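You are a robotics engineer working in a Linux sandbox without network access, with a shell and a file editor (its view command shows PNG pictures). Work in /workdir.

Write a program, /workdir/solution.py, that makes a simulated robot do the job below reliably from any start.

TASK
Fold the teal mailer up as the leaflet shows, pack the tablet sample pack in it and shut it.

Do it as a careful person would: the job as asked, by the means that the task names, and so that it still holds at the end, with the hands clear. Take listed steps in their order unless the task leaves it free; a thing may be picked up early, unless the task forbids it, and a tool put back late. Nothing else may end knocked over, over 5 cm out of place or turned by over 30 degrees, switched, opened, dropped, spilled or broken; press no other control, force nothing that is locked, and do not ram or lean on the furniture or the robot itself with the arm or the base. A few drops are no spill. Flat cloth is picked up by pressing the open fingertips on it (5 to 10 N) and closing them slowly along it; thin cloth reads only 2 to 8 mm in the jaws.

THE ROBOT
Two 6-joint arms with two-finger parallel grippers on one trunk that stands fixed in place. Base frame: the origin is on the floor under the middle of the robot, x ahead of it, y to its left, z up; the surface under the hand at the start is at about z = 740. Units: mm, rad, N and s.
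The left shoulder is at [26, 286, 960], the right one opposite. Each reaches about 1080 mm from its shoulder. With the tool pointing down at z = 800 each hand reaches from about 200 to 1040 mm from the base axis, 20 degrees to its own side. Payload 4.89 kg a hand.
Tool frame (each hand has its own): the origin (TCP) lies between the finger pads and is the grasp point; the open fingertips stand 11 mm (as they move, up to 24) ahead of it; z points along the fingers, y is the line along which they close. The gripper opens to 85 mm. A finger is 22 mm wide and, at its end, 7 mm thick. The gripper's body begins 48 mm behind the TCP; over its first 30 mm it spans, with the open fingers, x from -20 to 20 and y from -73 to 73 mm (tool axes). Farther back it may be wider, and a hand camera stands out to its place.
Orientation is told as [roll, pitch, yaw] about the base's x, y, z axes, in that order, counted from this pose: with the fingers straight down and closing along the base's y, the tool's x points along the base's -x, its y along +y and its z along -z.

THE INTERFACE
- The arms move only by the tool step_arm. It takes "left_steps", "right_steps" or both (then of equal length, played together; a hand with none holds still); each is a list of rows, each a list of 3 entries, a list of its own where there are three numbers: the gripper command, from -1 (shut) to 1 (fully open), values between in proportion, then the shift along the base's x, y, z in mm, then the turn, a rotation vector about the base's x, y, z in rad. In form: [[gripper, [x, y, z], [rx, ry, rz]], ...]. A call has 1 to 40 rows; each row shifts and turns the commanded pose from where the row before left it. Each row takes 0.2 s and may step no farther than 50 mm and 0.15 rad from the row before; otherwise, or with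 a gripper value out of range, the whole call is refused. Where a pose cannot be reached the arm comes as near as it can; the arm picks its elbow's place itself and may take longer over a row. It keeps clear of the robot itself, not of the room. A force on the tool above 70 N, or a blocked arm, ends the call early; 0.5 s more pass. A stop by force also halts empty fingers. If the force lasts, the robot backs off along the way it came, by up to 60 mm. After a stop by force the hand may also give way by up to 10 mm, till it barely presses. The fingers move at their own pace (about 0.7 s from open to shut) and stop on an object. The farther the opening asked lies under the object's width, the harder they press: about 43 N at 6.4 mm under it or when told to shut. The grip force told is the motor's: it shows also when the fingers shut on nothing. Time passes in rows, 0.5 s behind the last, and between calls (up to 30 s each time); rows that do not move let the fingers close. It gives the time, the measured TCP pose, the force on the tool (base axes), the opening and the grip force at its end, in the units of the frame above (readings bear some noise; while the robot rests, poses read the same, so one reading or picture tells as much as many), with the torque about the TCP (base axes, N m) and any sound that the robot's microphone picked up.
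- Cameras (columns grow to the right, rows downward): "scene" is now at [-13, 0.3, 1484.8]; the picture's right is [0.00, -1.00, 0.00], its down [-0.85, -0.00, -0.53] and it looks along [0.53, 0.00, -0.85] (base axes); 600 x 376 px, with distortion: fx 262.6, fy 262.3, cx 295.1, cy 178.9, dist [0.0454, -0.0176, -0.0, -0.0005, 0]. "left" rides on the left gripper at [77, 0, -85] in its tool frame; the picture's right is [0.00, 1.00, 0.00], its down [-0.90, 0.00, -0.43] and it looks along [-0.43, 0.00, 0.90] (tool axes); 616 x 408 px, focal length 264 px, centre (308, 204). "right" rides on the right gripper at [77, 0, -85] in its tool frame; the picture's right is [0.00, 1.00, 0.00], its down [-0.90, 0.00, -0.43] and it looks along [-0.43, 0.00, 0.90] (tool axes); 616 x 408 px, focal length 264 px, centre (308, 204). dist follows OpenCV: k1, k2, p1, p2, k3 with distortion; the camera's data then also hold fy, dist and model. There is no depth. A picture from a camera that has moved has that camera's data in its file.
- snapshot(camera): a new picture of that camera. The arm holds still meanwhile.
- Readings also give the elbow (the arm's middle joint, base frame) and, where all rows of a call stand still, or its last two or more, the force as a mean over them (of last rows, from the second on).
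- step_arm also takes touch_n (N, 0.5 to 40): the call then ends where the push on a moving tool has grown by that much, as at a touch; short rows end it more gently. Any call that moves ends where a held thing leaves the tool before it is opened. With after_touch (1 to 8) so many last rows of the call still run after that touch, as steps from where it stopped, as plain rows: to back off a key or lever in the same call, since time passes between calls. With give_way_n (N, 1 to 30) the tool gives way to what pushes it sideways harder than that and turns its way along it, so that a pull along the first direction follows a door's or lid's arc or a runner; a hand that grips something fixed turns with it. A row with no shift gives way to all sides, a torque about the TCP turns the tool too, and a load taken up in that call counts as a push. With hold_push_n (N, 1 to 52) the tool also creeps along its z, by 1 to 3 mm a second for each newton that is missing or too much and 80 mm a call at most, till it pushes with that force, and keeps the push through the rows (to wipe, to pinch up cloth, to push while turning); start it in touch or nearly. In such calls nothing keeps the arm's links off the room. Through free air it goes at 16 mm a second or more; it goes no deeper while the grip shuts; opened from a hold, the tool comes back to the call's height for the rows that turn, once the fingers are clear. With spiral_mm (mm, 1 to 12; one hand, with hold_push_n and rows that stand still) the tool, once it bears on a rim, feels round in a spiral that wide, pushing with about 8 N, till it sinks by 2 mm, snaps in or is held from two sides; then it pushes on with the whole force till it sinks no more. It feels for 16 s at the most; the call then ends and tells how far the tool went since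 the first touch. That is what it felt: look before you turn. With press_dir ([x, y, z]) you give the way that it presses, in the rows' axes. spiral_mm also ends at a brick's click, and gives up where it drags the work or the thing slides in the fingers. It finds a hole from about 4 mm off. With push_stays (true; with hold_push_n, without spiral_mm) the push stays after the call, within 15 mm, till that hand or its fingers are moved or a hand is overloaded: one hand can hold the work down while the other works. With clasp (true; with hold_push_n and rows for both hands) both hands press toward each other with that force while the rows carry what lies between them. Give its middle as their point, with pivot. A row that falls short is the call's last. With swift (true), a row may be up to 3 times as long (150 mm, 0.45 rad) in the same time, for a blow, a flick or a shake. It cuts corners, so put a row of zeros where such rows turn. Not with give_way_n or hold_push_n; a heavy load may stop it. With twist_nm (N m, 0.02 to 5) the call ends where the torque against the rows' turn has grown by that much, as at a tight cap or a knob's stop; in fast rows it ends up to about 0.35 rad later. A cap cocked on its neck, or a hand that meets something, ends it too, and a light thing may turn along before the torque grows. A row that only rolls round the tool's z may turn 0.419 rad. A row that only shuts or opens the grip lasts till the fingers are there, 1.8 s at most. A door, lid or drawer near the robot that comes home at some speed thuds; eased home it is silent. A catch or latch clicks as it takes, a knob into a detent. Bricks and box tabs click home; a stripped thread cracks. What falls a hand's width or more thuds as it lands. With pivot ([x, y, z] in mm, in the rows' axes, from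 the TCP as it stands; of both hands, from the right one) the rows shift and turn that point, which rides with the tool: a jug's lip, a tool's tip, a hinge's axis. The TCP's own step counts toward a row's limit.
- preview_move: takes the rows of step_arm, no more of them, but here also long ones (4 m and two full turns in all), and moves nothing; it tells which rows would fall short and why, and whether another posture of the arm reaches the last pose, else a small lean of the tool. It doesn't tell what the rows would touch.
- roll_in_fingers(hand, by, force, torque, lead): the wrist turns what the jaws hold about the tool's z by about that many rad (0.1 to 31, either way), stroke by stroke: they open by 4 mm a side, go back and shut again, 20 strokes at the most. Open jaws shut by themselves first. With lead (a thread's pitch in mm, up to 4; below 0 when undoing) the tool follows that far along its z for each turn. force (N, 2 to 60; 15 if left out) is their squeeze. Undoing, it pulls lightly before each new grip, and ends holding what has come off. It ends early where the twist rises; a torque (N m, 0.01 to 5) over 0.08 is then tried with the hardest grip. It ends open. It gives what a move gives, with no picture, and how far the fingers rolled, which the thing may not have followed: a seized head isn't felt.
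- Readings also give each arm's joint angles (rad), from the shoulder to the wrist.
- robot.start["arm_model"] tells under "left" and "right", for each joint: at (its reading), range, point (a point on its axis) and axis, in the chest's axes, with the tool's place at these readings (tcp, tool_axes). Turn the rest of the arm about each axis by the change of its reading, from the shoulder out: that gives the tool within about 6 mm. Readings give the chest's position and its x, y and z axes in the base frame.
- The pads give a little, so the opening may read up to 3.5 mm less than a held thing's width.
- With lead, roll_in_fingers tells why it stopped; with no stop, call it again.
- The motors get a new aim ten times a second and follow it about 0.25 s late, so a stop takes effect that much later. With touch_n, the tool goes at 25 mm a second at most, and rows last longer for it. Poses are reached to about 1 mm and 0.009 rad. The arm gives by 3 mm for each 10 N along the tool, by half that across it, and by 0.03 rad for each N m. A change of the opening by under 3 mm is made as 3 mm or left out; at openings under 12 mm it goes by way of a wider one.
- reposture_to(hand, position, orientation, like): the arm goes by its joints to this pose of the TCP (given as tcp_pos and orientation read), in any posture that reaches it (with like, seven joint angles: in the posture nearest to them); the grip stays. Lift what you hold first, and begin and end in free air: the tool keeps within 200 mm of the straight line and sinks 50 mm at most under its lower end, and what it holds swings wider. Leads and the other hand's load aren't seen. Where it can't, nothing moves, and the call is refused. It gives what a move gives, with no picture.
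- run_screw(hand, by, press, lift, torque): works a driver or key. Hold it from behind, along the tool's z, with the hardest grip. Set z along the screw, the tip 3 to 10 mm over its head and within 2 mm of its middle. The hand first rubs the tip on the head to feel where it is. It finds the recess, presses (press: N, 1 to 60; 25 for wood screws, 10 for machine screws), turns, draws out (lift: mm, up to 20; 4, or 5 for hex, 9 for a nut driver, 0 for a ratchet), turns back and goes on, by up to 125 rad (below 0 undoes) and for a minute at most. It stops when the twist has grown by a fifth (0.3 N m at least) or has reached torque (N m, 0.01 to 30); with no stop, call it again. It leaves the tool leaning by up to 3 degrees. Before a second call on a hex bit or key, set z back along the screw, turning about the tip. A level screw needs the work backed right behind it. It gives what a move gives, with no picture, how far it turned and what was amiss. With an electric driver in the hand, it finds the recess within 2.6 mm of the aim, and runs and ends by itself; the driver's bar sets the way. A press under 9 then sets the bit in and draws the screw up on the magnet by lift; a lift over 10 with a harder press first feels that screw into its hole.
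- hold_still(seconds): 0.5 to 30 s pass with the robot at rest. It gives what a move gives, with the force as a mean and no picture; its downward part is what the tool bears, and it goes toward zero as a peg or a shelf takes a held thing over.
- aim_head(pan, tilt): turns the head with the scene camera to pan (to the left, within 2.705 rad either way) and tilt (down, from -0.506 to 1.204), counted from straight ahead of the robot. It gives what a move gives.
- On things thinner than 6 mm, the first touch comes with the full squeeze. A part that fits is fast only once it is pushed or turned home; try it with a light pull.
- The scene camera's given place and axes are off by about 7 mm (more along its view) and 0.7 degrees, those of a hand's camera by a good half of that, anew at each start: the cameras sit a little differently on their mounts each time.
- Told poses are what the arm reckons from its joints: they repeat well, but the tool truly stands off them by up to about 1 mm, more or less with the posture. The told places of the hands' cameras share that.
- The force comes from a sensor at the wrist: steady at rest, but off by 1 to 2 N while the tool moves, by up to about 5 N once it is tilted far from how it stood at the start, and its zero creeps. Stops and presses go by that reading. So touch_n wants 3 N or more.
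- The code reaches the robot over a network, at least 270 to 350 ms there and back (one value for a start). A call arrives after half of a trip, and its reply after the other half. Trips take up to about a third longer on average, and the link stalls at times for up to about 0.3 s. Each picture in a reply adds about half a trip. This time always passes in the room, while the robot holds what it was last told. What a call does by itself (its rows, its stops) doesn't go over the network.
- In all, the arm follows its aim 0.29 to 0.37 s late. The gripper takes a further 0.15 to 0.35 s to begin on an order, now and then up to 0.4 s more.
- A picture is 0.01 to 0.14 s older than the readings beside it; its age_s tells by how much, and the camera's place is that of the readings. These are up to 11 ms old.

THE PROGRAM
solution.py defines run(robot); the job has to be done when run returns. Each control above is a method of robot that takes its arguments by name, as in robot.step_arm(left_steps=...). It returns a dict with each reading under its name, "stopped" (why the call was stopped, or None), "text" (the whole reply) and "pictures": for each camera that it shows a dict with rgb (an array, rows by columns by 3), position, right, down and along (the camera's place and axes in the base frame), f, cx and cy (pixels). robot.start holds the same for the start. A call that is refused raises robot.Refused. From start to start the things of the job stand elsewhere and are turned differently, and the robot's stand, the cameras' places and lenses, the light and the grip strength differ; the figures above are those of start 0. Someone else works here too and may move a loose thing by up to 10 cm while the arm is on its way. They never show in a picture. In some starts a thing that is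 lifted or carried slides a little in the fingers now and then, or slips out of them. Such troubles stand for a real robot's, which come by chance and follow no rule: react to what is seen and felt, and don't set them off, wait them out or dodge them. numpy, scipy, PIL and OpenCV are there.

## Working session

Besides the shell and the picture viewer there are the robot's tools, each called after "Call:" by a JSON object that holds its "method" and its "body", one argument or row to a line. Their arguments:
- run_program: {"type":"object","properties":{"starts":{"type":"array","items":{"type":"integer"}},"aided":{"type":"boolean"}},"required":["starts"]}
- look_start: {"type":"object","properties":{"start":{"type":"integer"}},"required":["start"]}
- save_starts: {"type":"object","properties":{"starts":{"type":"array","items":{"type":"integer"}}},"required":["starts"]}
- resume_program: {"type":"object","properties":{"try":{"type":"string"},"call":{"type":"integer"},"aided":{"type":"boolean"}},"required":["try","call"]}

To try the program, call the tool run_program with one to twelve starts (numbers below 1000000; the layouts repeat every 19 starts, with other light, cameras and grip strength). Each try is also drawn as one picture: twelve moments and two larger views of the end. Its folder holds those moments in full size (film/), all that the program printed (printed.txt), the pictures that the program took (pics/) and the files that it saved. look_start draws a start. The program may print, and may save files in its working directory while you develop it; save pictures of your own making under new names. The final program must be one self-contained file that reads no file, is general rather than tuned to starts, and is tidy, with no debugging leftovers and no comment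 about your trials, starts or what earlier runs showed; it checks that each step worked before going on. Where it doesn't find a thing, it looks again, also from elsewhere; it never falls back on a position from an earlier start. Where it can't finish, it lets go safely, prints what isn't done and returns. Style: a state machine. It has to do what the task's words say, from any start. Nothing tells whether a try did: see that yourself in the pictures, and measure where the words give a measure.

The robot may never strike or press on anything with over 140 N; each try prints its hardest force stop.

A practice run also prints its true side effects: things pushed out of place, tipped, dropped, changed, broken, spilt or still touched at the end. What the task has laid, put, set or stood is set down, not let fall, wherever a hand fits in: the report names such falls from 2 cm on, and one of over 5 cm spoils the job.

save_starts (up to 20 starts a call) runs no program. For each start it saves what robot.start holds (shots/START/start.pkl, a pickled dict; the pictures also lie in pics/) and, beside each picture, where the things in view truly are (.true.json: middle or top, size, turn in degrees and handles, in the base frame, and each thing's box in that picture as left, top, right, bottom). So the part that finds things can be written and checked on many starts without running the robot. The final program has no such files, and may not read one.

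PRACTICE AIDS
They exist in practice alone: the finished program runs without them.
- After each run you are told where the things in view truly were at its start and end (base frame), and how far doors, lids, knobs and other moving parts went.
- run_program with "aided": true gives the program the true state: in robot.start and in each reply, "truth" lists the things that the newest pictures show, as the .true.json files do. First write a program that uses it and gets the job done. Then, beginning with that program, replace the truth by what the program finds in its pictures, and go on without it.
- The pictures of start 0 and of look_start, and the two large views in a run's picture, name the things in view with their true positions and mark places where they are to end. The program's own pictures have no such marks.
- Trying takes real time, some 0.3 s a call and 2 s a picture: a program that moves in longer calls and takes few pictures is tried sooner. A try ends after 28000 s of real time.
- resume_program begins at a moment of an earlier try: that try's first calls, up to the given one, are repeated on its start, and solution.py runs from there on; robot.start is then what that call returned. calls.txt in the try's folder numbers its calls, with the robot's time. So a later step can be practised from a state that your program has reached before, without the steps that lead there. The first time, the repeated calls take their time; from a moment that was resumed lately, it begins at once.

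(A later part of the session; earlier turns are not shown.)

View /workdir/tmp/a.png

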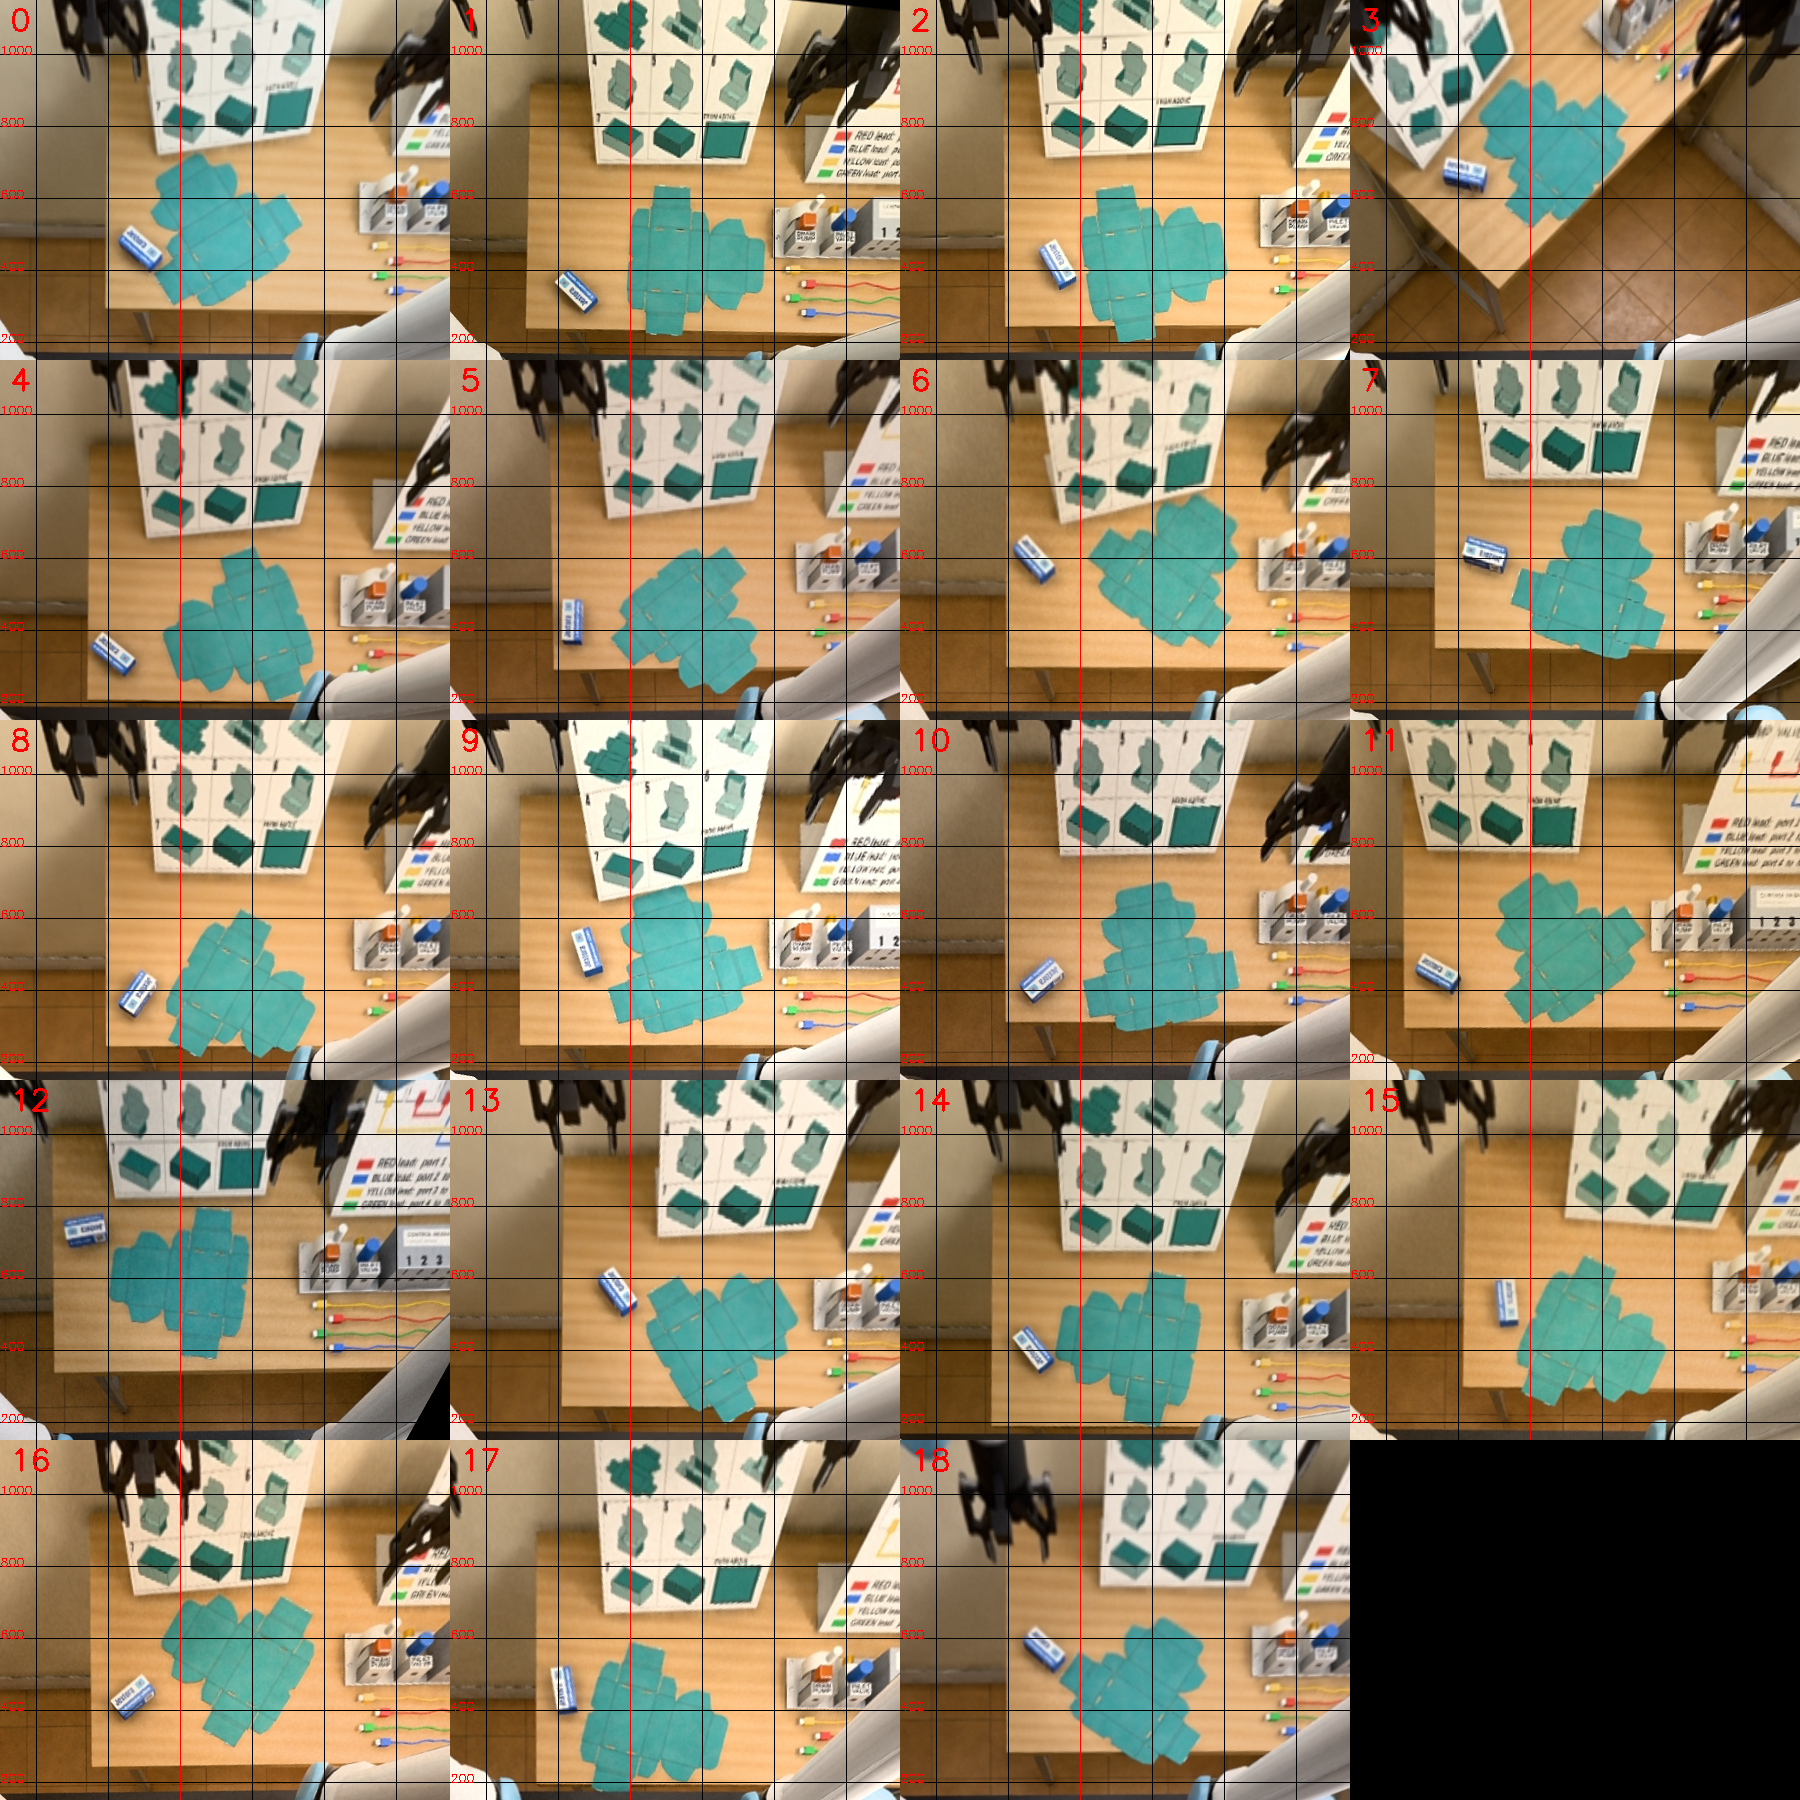

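```bash
cd /workdir; ls; cat lib0.py; ls runs; cat solution.py | tail -60
```

```text
lib0.py
pics
runs
shots
solution.py
start0
tmp
import numpy as np, cv2, pickle
from scipy.spatial.transform import Rotation as Rot
R0=np.diag([-1.,1.,-1.])
def ori2R(o): return Rot.from_euler('xyz',o).as_matrix()@R0
def R2ori(R): return Rot.from_matrix(R@R0.T).as_euler('xyz')
def unit(v): v=np.asarray(v,float); return v/np.linalg.norm(v)
def frame(z,x):
    z=unit(z); x=np.asarray(x,float); x=unit(x-z*(x@z)); return np.column_stack([x,np.cross(z,x),z])
class Bot:
    def __init__(s,robot):
        s.r=robot; s.last=robot.start; s.p={};s.R={};s.g={};s.n=0
        for h in('left','right'):
            s.sync(h); s.g[h]=np.clip(s.last[h+'_gripper_width']/42.5-1,-1,1)
    def sync(s,h):
        s.p[h]=np.array(s.last[h+'_tcp_pos'],float); s.R[h]=ori2R(s.last[h+'_orientation'])
    def rows(s,h,way,step=40,turn=0.14):
        out=[];p=s.p[h];R=s.R[h];g=s.g[h]
        for w in way:
            p1=np.asarray(w[0],float) if w[0] is not None else p
            R1=w[1] if len(w)>1 and w[1] is not None else R
            g=w[2] if len(w)>2 and w[2] is not None else g
            rv=Rot.from_matrix(R1@R.T).as_rotvec()
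            n=max(1,int(np.ceil(max(np.linalg.norm(p1-p)/step,np.linalg.norm(rv)/turn))))
            out+=[[float(g),((p1-p)/n).tolist(),(rv/n).tolist()]]*n
            p,R=p1,R1
        s.p[h],s.R[h],s.g[h]=p,R,g
        return out
    def go(s,left=None,right=None,step=40,turn=0.14,**kw):
        rs={h:s.rows(h,w,step,turn) for h,w in(('left',left),('right',right)) if w}
        n=max(len(v) for v in rs.values())
        for h in rs: rs[h]+=[[float(s.g[h]),[0,0,0],[0,0,0]]]*(n-len(rs[h]))
        for i in range(0,n,40):
            s.last=s.r.step_arm(**{h+'_steps':v[i:i+40] for h,v in rs.items()},**kw)
            if s.last['stopped']:
                print('stopped',s.last['stopped'])
                for h in rs: s.sync(h)
                break
        for h in rs:
            e=np.linalg.norm(s.p[h]-s.last[h+'_tcp_pos'])
            if s.n and e>4+0.5*np.linalg.norm(s.last[h+'_contact_force']): print('SHORT',h,e,s.last['text'].split('head pan')[1]); raise SystemExit
        s.n+=1
        return s.last
    def snap(s,c,name=None):
        r=s.r.snapshot(camera=c); p=r['pictures'][c]
        if name: pickle.dump(r,open(name+'.pkl','wb'))
        return r
def Rz(a): return Rot.from_euler('z',a,degrees=True).as_matrix()
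def sind(a): return np.sin(np.radians(a))
def cosd(a): return np.cos(np.radians(a))
class M:
    def __init__(s,c,yaw): s.c=np.array([c[0],c[1],740.]); s.R=Rz(yaw)
    def P(s,*p): return s.c+s.R@np.array(p,float)
    def V(s,*p): return s.R@np.array(p,float)
    def L(s,p): return s.R.T@(np.array(p,float)-s.c)
    def tip(s,p,z,x,g=-1,off=(0,0,24)):
        R=frame(s.V(*z),s.V(*x)); return (s.P(*p)-R@np.array(off,float),R,g)
def angles(r):
    return {t['name'][12:]:t['now'] for t in r.get('truth',[]) if 'now' in t}
def mpose(r):
    for t in r.get('truth',[]):
        if t['name']=='teal mailer': return t['centre'],t['yaw'],t['tilt']
def show(b,m,h,tag=''):
    r=b.last; R=ori2R(r[h+'_orientation'])
    print(tag,'t',r['t'],h,'tip',np.round(m.L(np.array(r[h+'_tcp_pos'])+R[:,2]*24),1),'F',np.round(m.R.T@r[h+'_contact_force'],1),'w',r[h+'_gripper_width'],{k:v for k,v in angles(r).items() if abs(v)>.5},mpose(r))
002_start0
003_start0
004_start0
005_start0
006_start0
007_start0
008_start0
009_start0
010_start0
011_start0
012_start0
013_start0
014_start0
        for h in rs: rs[h]+=[[float(s.g[h]),[0,0,0],[0,0,0]]]*(n-len(rs[h]))
        for i in range(0,n,40):
            s.last=s.r.step_arm(**{h+'_steps':v[i:i+40] for h,v in rs.items()},**kw)
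            if s.last['stopped']:
                print('stopped',s.last['stopped'])
                for h in rs: s.sync(h)
                break
        for h in rs:
            e=np.linalg.norm(s.p[h]-s.last[h+'_tcp_pos'])
            if s.n and e>4+0.5*np.linalg.norm(s.last[h+'_contact_force']): print('SHORT',h,e,s.last['text'].split('head pan')[1]); raise SystemExit
        s.n+=1
        return s.last
    def snap(s,c,name=None):
        r=s.r.snapshot(camera=c); p=r['pictures'][c]
        if name: pickle.dump(r,open(name+'.pkl','wb'))
        return r
def Rz(a): return Rot.from_euler('z',a,degrees=True).as_matrix()
def sind(a): return np.sin(np.radians(a))
def cosd(a): return np.cos(np.radians(a))
class M:
    def __init__(s,c,yaw): s.c=np.array([c[0],c[1],740.]); s.R=Rz(yaw)
    def P(s,*p): return s.c+s.R@np.array(p,float)
    def V(s,*p): return s.R@np.array(p,float)
    def L(s,p): return s.R.T@(np.array(p,float)-s.c)
    def tip(s,p,z,x,g=-1,off=(0,0,24)):
        R=frame(s.V(*z),s.V(*x)); return (s.P(*p)-R@np.array(off,float),R,g)
def angles(r):
    return {t['name'][12:]:t['now'] for t in r.get('truth',[]) if 'now' in t}
def mpose(r):
    for t in r.get('truth',[]):
        if t['name']=='teal mailer': return t['centre'],t['yaw'],t['tilt']
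def show(b,m,h,tag=''):
    r=b.last; R=ori2R(r[h+'_orientation'])
    print(tag,'t',r['t'],h,'tip',np.round(m.L(np.array(r[h+'_tcp_pos'])+R[:,2]*24),1),'F',np.round(m.R.T@r[h+'_contact_force'],1),'w',r[h+'_gripper_width'],{k:v for k,v in angles(r).items() if abs(v)>.5},mpose(r))
def run(robot):
    import time
    b=Bot(robot); m=M([464,-131],-57.9)
    L=12
    zr=np.array((0,sind(L),-cosd(L))); xr=np.array((0,-cosd(L),-sind(L)))
    def A(a,u=25):
        r=np.interp(a,[25,90],[41,47])
        d=np.array([0,-cosd(a),sind(a)]); n=np.array([0,sind(a),cosd(a)])
        h=np.array([u,-56.5,1.4])-1.4*n
        if a<90-L: return m.tip(h+55*d+(55-r)*zr,zr,xr,-1,(-11,0,23.6))
        return m.tip(h+r*d,zr,xr,-1,(-11,0,23.6))
    b.go(left=[(b.p['left']+[0,0,35],)]); b.sync('left')
    zl=(0.3,-0.5,-0.8); xl=(-0.5,0.85,0)
    b.go(left=[m.tip((22,30,30),zl,xl),m.tip((22,30,12),zl,xl),(None,),m.tip((22,30,-2),zl,xl)],right=[m.tip((25,-118,8),zr,xr,-1,(-11,0,23.6))]); show(b,m,'left')
    a0=25;a=135
    for hold in (0,4,10,25):
        w=[A(x) for x in list(range(a0,a,15))+[a]]
        b.go(right=w,step=25); show(b,m,'right','push %d'%a)
        if b.last['stopped'] or angles(b.last)['front wall']<60: return
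        t0=time.time()
        if hold==25: time.sleep(hold)
        elif hold: b.last=robot.hold_still(seconds=hold); show(b,m,'right','wait')
        open('t%d'%hold,'w').write('x')
        a0=60
        b.go(right=[A(110),A(85),A(a0)],step=30); show(b,m,'right','release')
        open('u%d'%hold,'w').write('x')
```

View /workdir/start0/pics/000_scene.png

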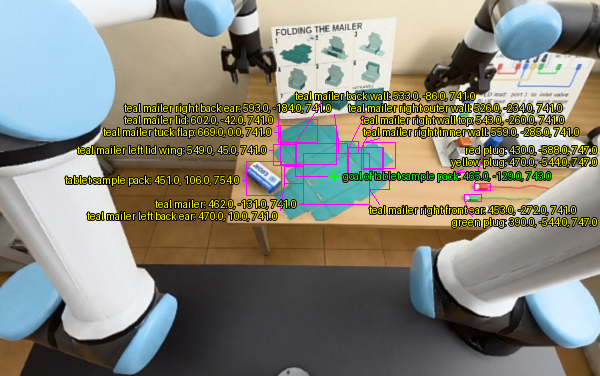

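```bash
cd /workdir; ls tmp runs/002_start0 runs/002_start0/pics; cat tmp/geo.py; cat shots/0/pics/*scene*.true.json | head -80
```

```text
runs/002_start0:
calls.txt
film
film.png
pics
printed.txt
s1.pkl
s2.pkl
s3.pkl
s4.pkl
s5.pkl
s6.pkl
s7.pkl
s8.pkl
solution.py

runs/002_start0/pics:
000_left.json
000_left.png
000_right.json
000_right.png
000_scene.json
000_scene.png
002_right.json
002_right.png
004_right.json
004_right.png
007_right.json
007_right.png
009_right.json
009_right.png
012_right.json
012_right.png
014_right.json
014_right.png
016_right.json
016_right.png
019_right.json
019_right.png

tmp:
a.png
b.png
c.png
geo.py
o4.png
o5.png
o6.png
o7.png
o8.png
oraw4.png
oraw5.png
oraw6.png
oraw7.png
oraw8.png
ortho.py
top.py
import json,numpy as np,pickle
for s in range(19):
    T={}
    for c in ['scene','left','right']:
        for t in json.load(open(f'shots/{s}/pics/000_{c}.true.json'))['things']: T[t['name']]=t
    m=T['teal mailer'];p=T.get('tablet sample pack')
    d=pickle.load(open(f'shots/{s}/start.pkl','rb'))
    v=np.array([-np.sin(np.radians(m['yaw'])),np.cos(np.radians(m['yaw']))])
    print(s,m['centre'],m['size'],m['yaw'],'liddir',round(np.degrees(np.arctan2(v[1],v[0]))),'| pack',p['centre'],p['size'],p['yaw'],'| chest',d['chest position'], 'f',d['pictures']['scene']['f'],d['pictures']['left']['f'],d['pictures']['left']['rgb'].shape,d['pictures']['scene']['position'])
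names=set()
for s in range(19):
    T={}
    for c in ['scene','left','right']:
        for t in json.load(open(f'shots/{s}/pics/000_{c}.true.json'))['things']: T[t['name']]=t
    names|=set(T)
    if s in(1,2,7,12):
        m=T['teal mailer'];a=np.radians(m['yaw']);R=np.array([[np.cos(a),np.sin(a)],[-np.sin(a),np.cos(a)]])
        print('---',s)
        for n,t in sorted(T.items()):
            if 'mailer' in n:
                L=lambda p:np.round(R@(np.array(p[:2])-m['centre'][:2]),1)
                print(n,{k:(L(t[k]) if k!='handles' else L(t[k][0])) for k in ['centre','pivot','handles','top'] if k in t},t.get('size'),t.get('now'),t.get('shut_open'), np.round(R@t['axis'][:2],2) if 'axis' in t else '')
            elif 'plug' not in n: print(n,t)
print(names)
{"time_s": 0.0, "things": [{"name": "teal mailer", "centre": [462.0, -131.0, 741.0], "size": [186.0, 113.0, 3.0], "yaw": -58.0, "tilt": 0, "foot_top_z": [740.0, 743.0], "box": [303, 153, 369, 204]}, {"name": "tablet sample pack", "centre": [451.0, 106.0, 754.0], "size": [110.0, 52.0, 28.0], "yaw": -131.0, "tilt": 0, "foot_top_z": [740.0, 768.0], "box": [246, 161, 281, 195]}, {"name": "teal mailer inside", "top": [465.0, -129.0, 743.0], "size": [142.0, 86.0], "yaw": -58.0}, {"name": "teal mailer left lid wing", "centre": [549.0, 45.0, 741.0], "handles": [[550.0, 66.0, 741.0]], "moves": "turns", "axis": [0.85, 0.53, 0.0], "pivot": [557.0, 26.0, 741.0], "now": 0.0, "shut_open": [90.0, 0.0], "box": [273, 144, 296, 165]}, {"name": "teal mailer tuck flap", "centre": [669.0, 0.0, 741.0], "handles": [[683.0, 8.0, 741.0]], "moves": "turns", "axis": [0.53, -0.85, 0.0], "pivot": [649.0, -13.0, 741.0], "now": -0.0, "shut_open": [90.0, 0.0], "box": [278, 119, 317, 142]}, {"name": "teal mailer right inner wall", "centre": [559.0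, -285.0, 741.0], "handles": [[569.0, -302.0, 741.0]], "moves": "turns", "axis": [-0.85, -0.53, 0.0], "pivot": [544.0, -262.0, 741.0], "now": 0.0, "shut_open": [90.0, 0.0], "box": [363, 142, 395, 168]}, {"name": "teal mailer right wall top", "centre": [543.0, -260.0, 741.0], "moves": "turns", "axis": [-0.85, -0.53, 0.0], "pivot": [541.0, -257.0, 741.0], "now": 0.0, "shut_open": [90.0, 0.0], "box": [361, 147, 383, 169]}, {"name": "teal mailer lid", "centre": [602.0, -42.0, 741.0], "moves": "turns", "axis": [0.53, -0.85, 0.0], "pivot": [556.0, -72.0, 741.0], "now": -0.0, "shut_open": [90.0, 0.0], "box": [280, 125, 336, 164]}, {"name": "yellow plug", "centre": [470.0, -544.0, 747.0], "size": [19.0, 14.0, 47.0], "yaw": 0.0, "tilt": 90, "foot_top_z": [740.0, 754.0], "box": [455, 172, 472, 179]}, {"name": "teal mailer right front ear", "centre": [453.0, -272.0, 741.0], "handles": [[467.0, -287.0, 741.0]], "moves": "turns", "axis": [-0.85, -0.53, 0.0], "pivot": [438.0, -253.0, 741.0], "now": -0.0, "shut_open": [90.0, 0.0], "box": [369, 171, 389, 189]}, {"name": "teal mailer right outer wall", "centre": [526.0, -234.0, 741.0], "moves": "turns", "axis": [-0.85, -0.53, 0.0], "pivot": [511.0, -210.0, 741.0], "now": -0.0, "shut_open": [90.0, 0.0], "box": [348, 147, 382, 177]}, {"name": "teal mailer left back ear", "centre": [470.0, 10.0, 741.0], "handles": [[457.0, 24.0, 741.0]], "moves": "turns", "axis": [0.85, 0.53, 0.0], "pivot": [485.0, -10.0, 741.0], "now": 0.0, "shut_open": [90.0, 0.0], "box": [284, 166, 303, 183]}, {"name": "teal mailer right back ear", "centre": [593.0, -184.0, 741.0], "handles": [[600.0, -203.0, 741.0]], "moves": "turns", "axis": [-0.85, -0.53, 0.0], "pivot": [581.0, -162.0, 741.0], "now": 0.0, "shut_open": [90.0, 0.0], "box": [338, 141, 358, 153]}, {"name":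 "green plug", "centre": [390.0, -544.0, 747.0], "size": [19.0, 14.0, 47.0], "yaw": 0.0, "tilt": 90, "foot_top_z": [740.0, 754.0], "box": [464, 194, 481, 201]}, {"name": "red plug", "centre": [430.0, -588.0, 747.0], "size": [19.0, 14.0, 47.0], "yaw": 0.0, "tilt": 90, "foot_top_z": [740.0, 754.0], "box": [474, 183, 490, 190]}, {"name": "teal mailer back wall", "centre": [533.0, -86.0, 741.0], "moves": "turns", "axis": [0.53, -0.85, 0.0], "pivot": [509.0, -101.0, 741.0], "now": -0.0, "shut_open": [90.0, 0.0], "box": [295, 143, 347, 176]}]}
```

```bash
cd /workdir; python -c "
import cv2,numpy as np
ims=[cv2.imread(f'runs/002_start0/pics/{n:03d}_right.png') for n in (2,4,7,9)]
ims=[cv2.rotate(i,cv2.ROTATE_180) for i in ims]
cv2.imwrite('tmp/a.png',np.vstack([np.hstack(ims[:2]),np.hstack(ims[2:])]))
"
```

```text
(no output)
```

View /workdir/tmp/a.png

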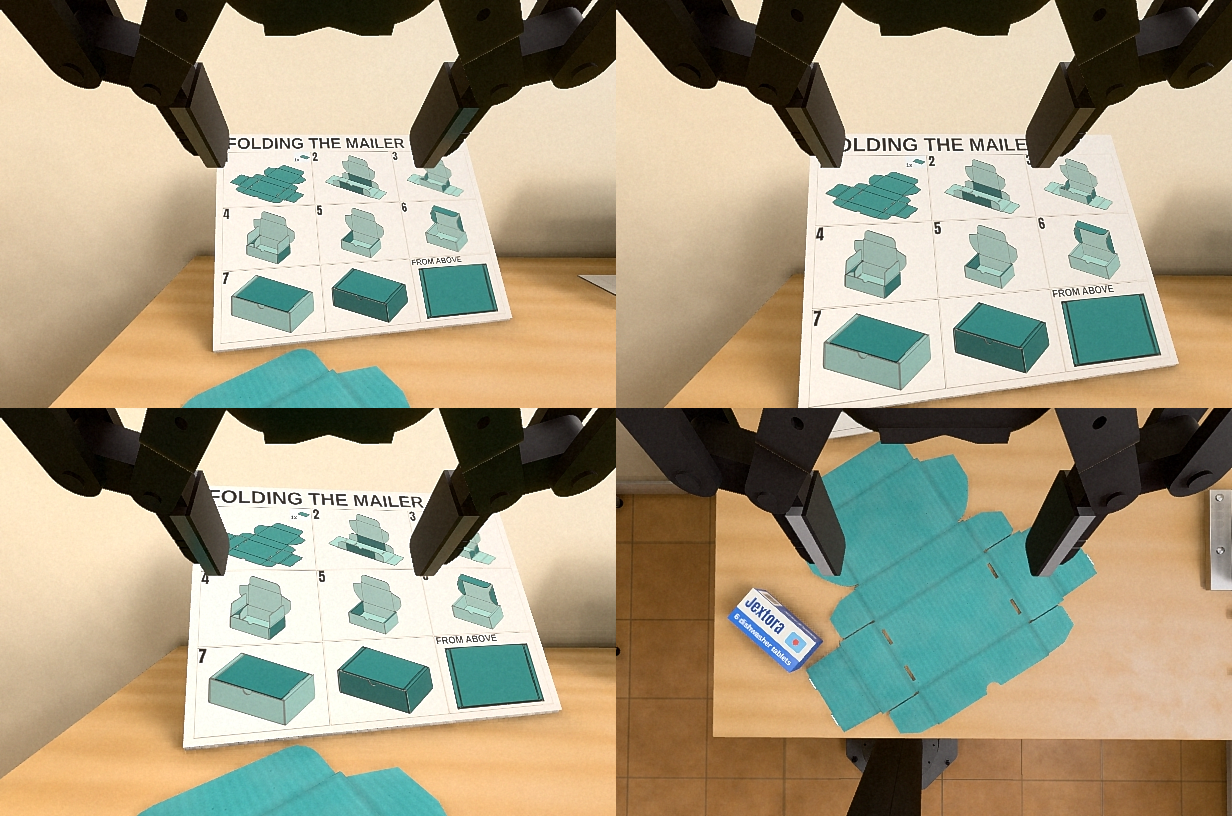

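```bash
cd /workdir; python tmp/geo.py | head -19 | cut -c1-260; sed -n '/^def run/,$p' runs/009_start0/solution.py; python -c "
import pickle
d=pickle.load(open('shots/0/start.pkl','rb'))
import pprint; pprint.pprint(d['arm_model'],width=200,compact=True)"
```

```text
0 [462.0, -131.0, 741.0] [186.0, 113.0, 3.0] -58.0 liddir 32 | pack [451.0, 106.0, 754.0] [110.0, 52.0, 28.0] -131.0 | chest [0.0, -0.2, 960.0] f 262.6 264.5 (408, 616, 3) [-1.3000e+01  3.0000e-01  1.4848e+03]
1 [445.0, -94.0, 741.0] [186.0, 113.0, 3.0] 177.0 liddir -93 | pack [346.0, 159.0, 754.0] [110.0, 52.0, 28.0] 46.0 | chest [-0.1, 0.1, 959.9] f 312.1 264.5 (408, 616, 3) [ -17.    -5.8 1481. ]
2 [414.0, -125.0, 741.0] [186.0, 113.0, 3.0] -172.0 liddir -82 | pack [405.0, 59.0, 754.0] [110.0, 52.0, 28.0] -151.0 | chest [0.1, -0.1, 959.9] f 288.6 264.5 (408, 616, 3) [ -16.8    1.9 1481.1]
3 [708.0, -123.0, 741.0] [186.0, 113.0, 3.0] -41.0 liddir 49 | pack [656.0, 158.0, 754.0] [110.0, 52.0, 28.0] -104.0 | chest [0.2, 0.1, 960.0] f 250.1 264.5 (408, 616, 3) [  -2.8    4.5 1497.5]
4 [410.0, -225.0, 741.0] [186.0, 113.0, 3.0] 20.0 liddir 110 | pack [315.0, 179.0, 754.0] [110.0, 52.0, 28.0] -128.0 | chest [-0.2, 0.0, 960.0] f 289.2 264.5 (408, 616, 3) [ -17.5   -3.9 1480.5]
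5 [475.0, -153.0, 741.0] [186.0, 113.0, 3.0] 128.0 liddir -142 | pack [423.0, 146.0, 754.0] [110.0, 52.0, 28.0] -2.0 | chest [0.1, 0.1, 960.0] f 279.1 264.5 (408, 616, 3) [ -13.2    1.6 1484.6]
6 [514.0, -219.0, 741.0] [186.0, 113.0, 3.0] -126.0 liddir -36 | pack [580.0, 124.0, 754.0] [110.0, 52.0, 28.0] -137.0 | chest [-0.1, 0.1, 960.1] f 250.7 264.5 (408, 616, 3) [  -8.2   -3.7 1490.2]
7 [457.0, -170.0, 741.0] [186.0, 113.0, 3.0] -108.0 liddir -18 | pack [594.0, 111.0, 754.0] [110.0, 52.0, 28.0] 74.0 | chest [0.1, 0.1, 959.9] f 262.3 264.5 (408, 616, 3) [ -12.1  -12.1 1486.8]
8 [422.0, -116.0, 741.0] [186.0, 113.0, 3.0] 151.0 liddir -119 | pack [385.0, 111.0, 754.0] [110.0, 52.0, 28.0] 145.0 | chest [0.1, 0.0, 960.0] f 273.0 264.5 (408, 616, 3) [ -18.1  -15.7 1481.4]
9 [416.0, -155.0, 741.0] [186.0, 113.0, 3.0] -73.0 liddir 17 | pack [496.0, 113.0, 754.0] [110.0, 52.0, 28.0] 18.0 | chest [0.2, 0.0, 960.0] f 287.0 264.5 (408, 616, 3) [ -17.2  -19.1 1483.2]
10 [399.0, -222.0, 741.0] [186.0, 113.0, 3.0] -79.0 liddir 11 | pack [402.0, 102.0, 754.0] [110.0, 52.0, 28.0] 131.0 | chest [0.3, -0.1, 960.0] f 279.3 264.5 (408, 616, 3) [ -16.2  -12.6 1482.7]
11 [472.0, -124.0, 741.0] [186.0, 113.0, 3.0] -54.0 liddir 36 | pack [439.0, 252.0, 754.0] [110.0, 52.0, 28.0] -119.0 | chest [-0.1, 0.1, 959.9] f 246.8 264.5 (408, 616, 3) [ -14.3   12.3 1484.5]
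12 [592.0, -79.0, 741.0] [186.0, 113.0, 3.0] -7.0 liddir 83 | pack [735.0, 254.0, 754.0] [110.0, 52.0, 28.0] 100.0 | chest [-0.1, 0.1, 960.0] f 314.9 264.5 (408, 616, 3) [  -4.7    2.3 1494.6]
13 [405.0, -184.0, 741.0] [186.0, 113.0, 3.0] -149.0 liddir -59 | pack [553.0, 48.0, 754.0] [110.0, 52.0, 28.0] -144.0 | chest [0.1, 0.1, 960.0] f 261.6 264.5 (408, 616, 3) [ -15.8  -18.6 1484.3]
14 [411.0, -198.0, 741.0] [186.0, 113.0, 3.0] -10.0 liddir 80 | pack [400.0, 134.0, 754.0] [110.0, 52.0, 28.0] 39.0 | chest [-0.1, 0.0, 959.9] f 268.1 264.5 (408, 616, 3) [ -14.5   -9.9 1483.9]
15 [455.0, -92.0, 741.0] [186.0, 113.0, 3.0] 156.0 liddir -114 | pack [522.0, 81.0, 754.0] [110.0, 52.0, 28.0] -174.0 | chest [-0.0, 0.0, 960.1] f 249.1 264.5 (408, 616, 3) [ -13.7    3.7 1484.1]
16 [500.0, -203.0, 741.0] [186.0, 113.0, 3.0] -31.0 liddir 59 | pack [427.0, 134.0, 754.0] [110.0, 52.0, 28.0] -51.0 | chest [-0.1, -0.0, 960.2] f 304.4 264.5 (408, 616, 3) [ -12.   -10.8 1486.7]
17 [377.0, -1.0, 741.0] [186.0, 113.0, 3.0] 165.0 liddir -105 | pack [447.0, 173.0, 754.0] [110.0, 52.0, 28.0] 9.0 | chest [0.1, -0.0, 959.9] f 236.5 264.5 (408, 616, 3) [ -21.6   19.6 1479.4]
18 [420.0, -144.0, 741.0] [186.0, 113.0, 3.0] -125.0 liddir -35 | pack [575.0, 94.0, 754.0] [110.0, 52.0, 28.0] -133.0 | chest [-0.1, -0.2, 959.9] f 234.8 264.5 (408, 616, 3) [ -13.1    3.  1484.8]
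def run(robot):
    b=Bot(robot); m=M([464,-131],-57.9)
    zl=(sind(35),0,-cosd(35)); xl=(-1,0,0)
    zr=(0,0,-1); xr=(0,-1,0)
    T=lambda v,z,u=40:m.tip((u,v-11,z),zr,xr,-1,(0,0,23.6))
    b.go(right=[(b.p['right']+m.V(0,-20,15),),(b.p['right']+m.V(0,-30,50),)],step=15); show(b,m,'right','release')
    b.go(left=[(b.p['left']+[0,0,35],)],right=[T(-125,70)]); show(b,m,'left','up'); b.sync('left')
    b.go(left=[m.tip((-45,0,25),zl,xl),m.tip((-45,0,10),zl,xl),(None,),m.tip((-45,0,1),zl,xl)],right=[T(-125,12)],step=20); show(b,m,'left','hold')
    for a in (90,120,150,170):
        if a<=90: w=T(-56.5-55*cosd(a)-1.5,30)
        else: w=T(-56.5-40*cosd(a)-1.5*sind(a),1.5+40*sind(a)-1.5*cosd(a))
        b.go(right=([T(-100,12)] if a==90 else [T(-58,40)])+[w,(None,),(None,),(None,)],step=15); show(b,m,'right','push %d'%a)
        b.go(right=([T(-58,48)] if a>90 else [])+[T(-105,25)],step=25); show(b,m,'right','release')
        if b.last['stopped']: return
    b.last=robot.hold_still(seconds=3); show(b,m,'left','wait')
{'left': {'at': [0.2522, 0.40858, 0.0, 1.50552, 1.91567, 1.5708, 0.25237],
          'axis': [[0.0, 0.0, -1.0], [0.2495, 0.9684, 0.0], [0.0, 0.0, 0.0], [0.2495, 0.9684, 0.0], [-0.2495, -0.9684, 0.0], [0.9684, -0.2495, 0.0017], [-0.0016, 0.0004, 1.0]],
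          'point': [[60.0, 420.0, 0.0], [25.6, 286.4, 0.0], [25.6, 286.4, 0.0], [221.8, 371.1, 390.0], [579.2, 279.0, 258.1], [547.5, 156.0, 258.1], [644.5, 131.0, 158.3]],
          'range': [[-2.96706, 2.96706], [-1.65806, 1.95477], [0.0, 0.0], [0.03491, 2.86234], [-1.15192, 4.76475], [-2.96706, 2.96706], [-3.05433, 3.05433]],
          'slides': [False, False, False, False, False, False, False],
          'tcp': [644.8, 131.0, 16.2],
          'tool_axes': [[-1.0, -0.0002, -0.0016], [-0.0002, 1.0, -0.0004], [0.0016, -0.0004, -1.0]]},
 'right': {'at': [-0.22759, 0.048, 0.0, 1.92702, 1.97379, 1.57062, -0.22759],
           'axis': [[0.0, 0.0, 1.0], [0.2257, 0.9742, 0.0], [0.0, 0.0, 0.0], [0.2257, 0.9742, 0.0], [-0.2257, -0.9742, 0.0], [-0.9742, 0.2257, 0.0011], [-0.0011, 0.0004, -1.0]],
           'point': [[60.0, -420.0, 0.0], [91.1, -285.6, 0.0], [91.1, -285.6, 0.0], [81.4, -417.8, 424.5], [432.5, -499.1, 270.4], [461.2, -375.4, 270.4], [558.5, -397.9, 170.2]],
           'range': [[-2.96706, 2.96706], [-1.65806, 1.95477], [0.0, 0.0], [0.03491, 2.86234], [-1.15192, 4.76475], [-2.96706, 2.96706], [-3.05433, 3.05433]],
           'slides': [False, False, False, False, False, False, False],
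           'tcp': [558.4, -397.9, 28.2],
           'tool_axes': [[-1.0, 0.0001, 0.0011], [0.0001, 1.0, 0.0004], [-0.0011, 0.0004, -1.0]]}}Exception ignored on flushing sys.stdout:
BrokenPipeError: [Errno 32] Broken pipe
```

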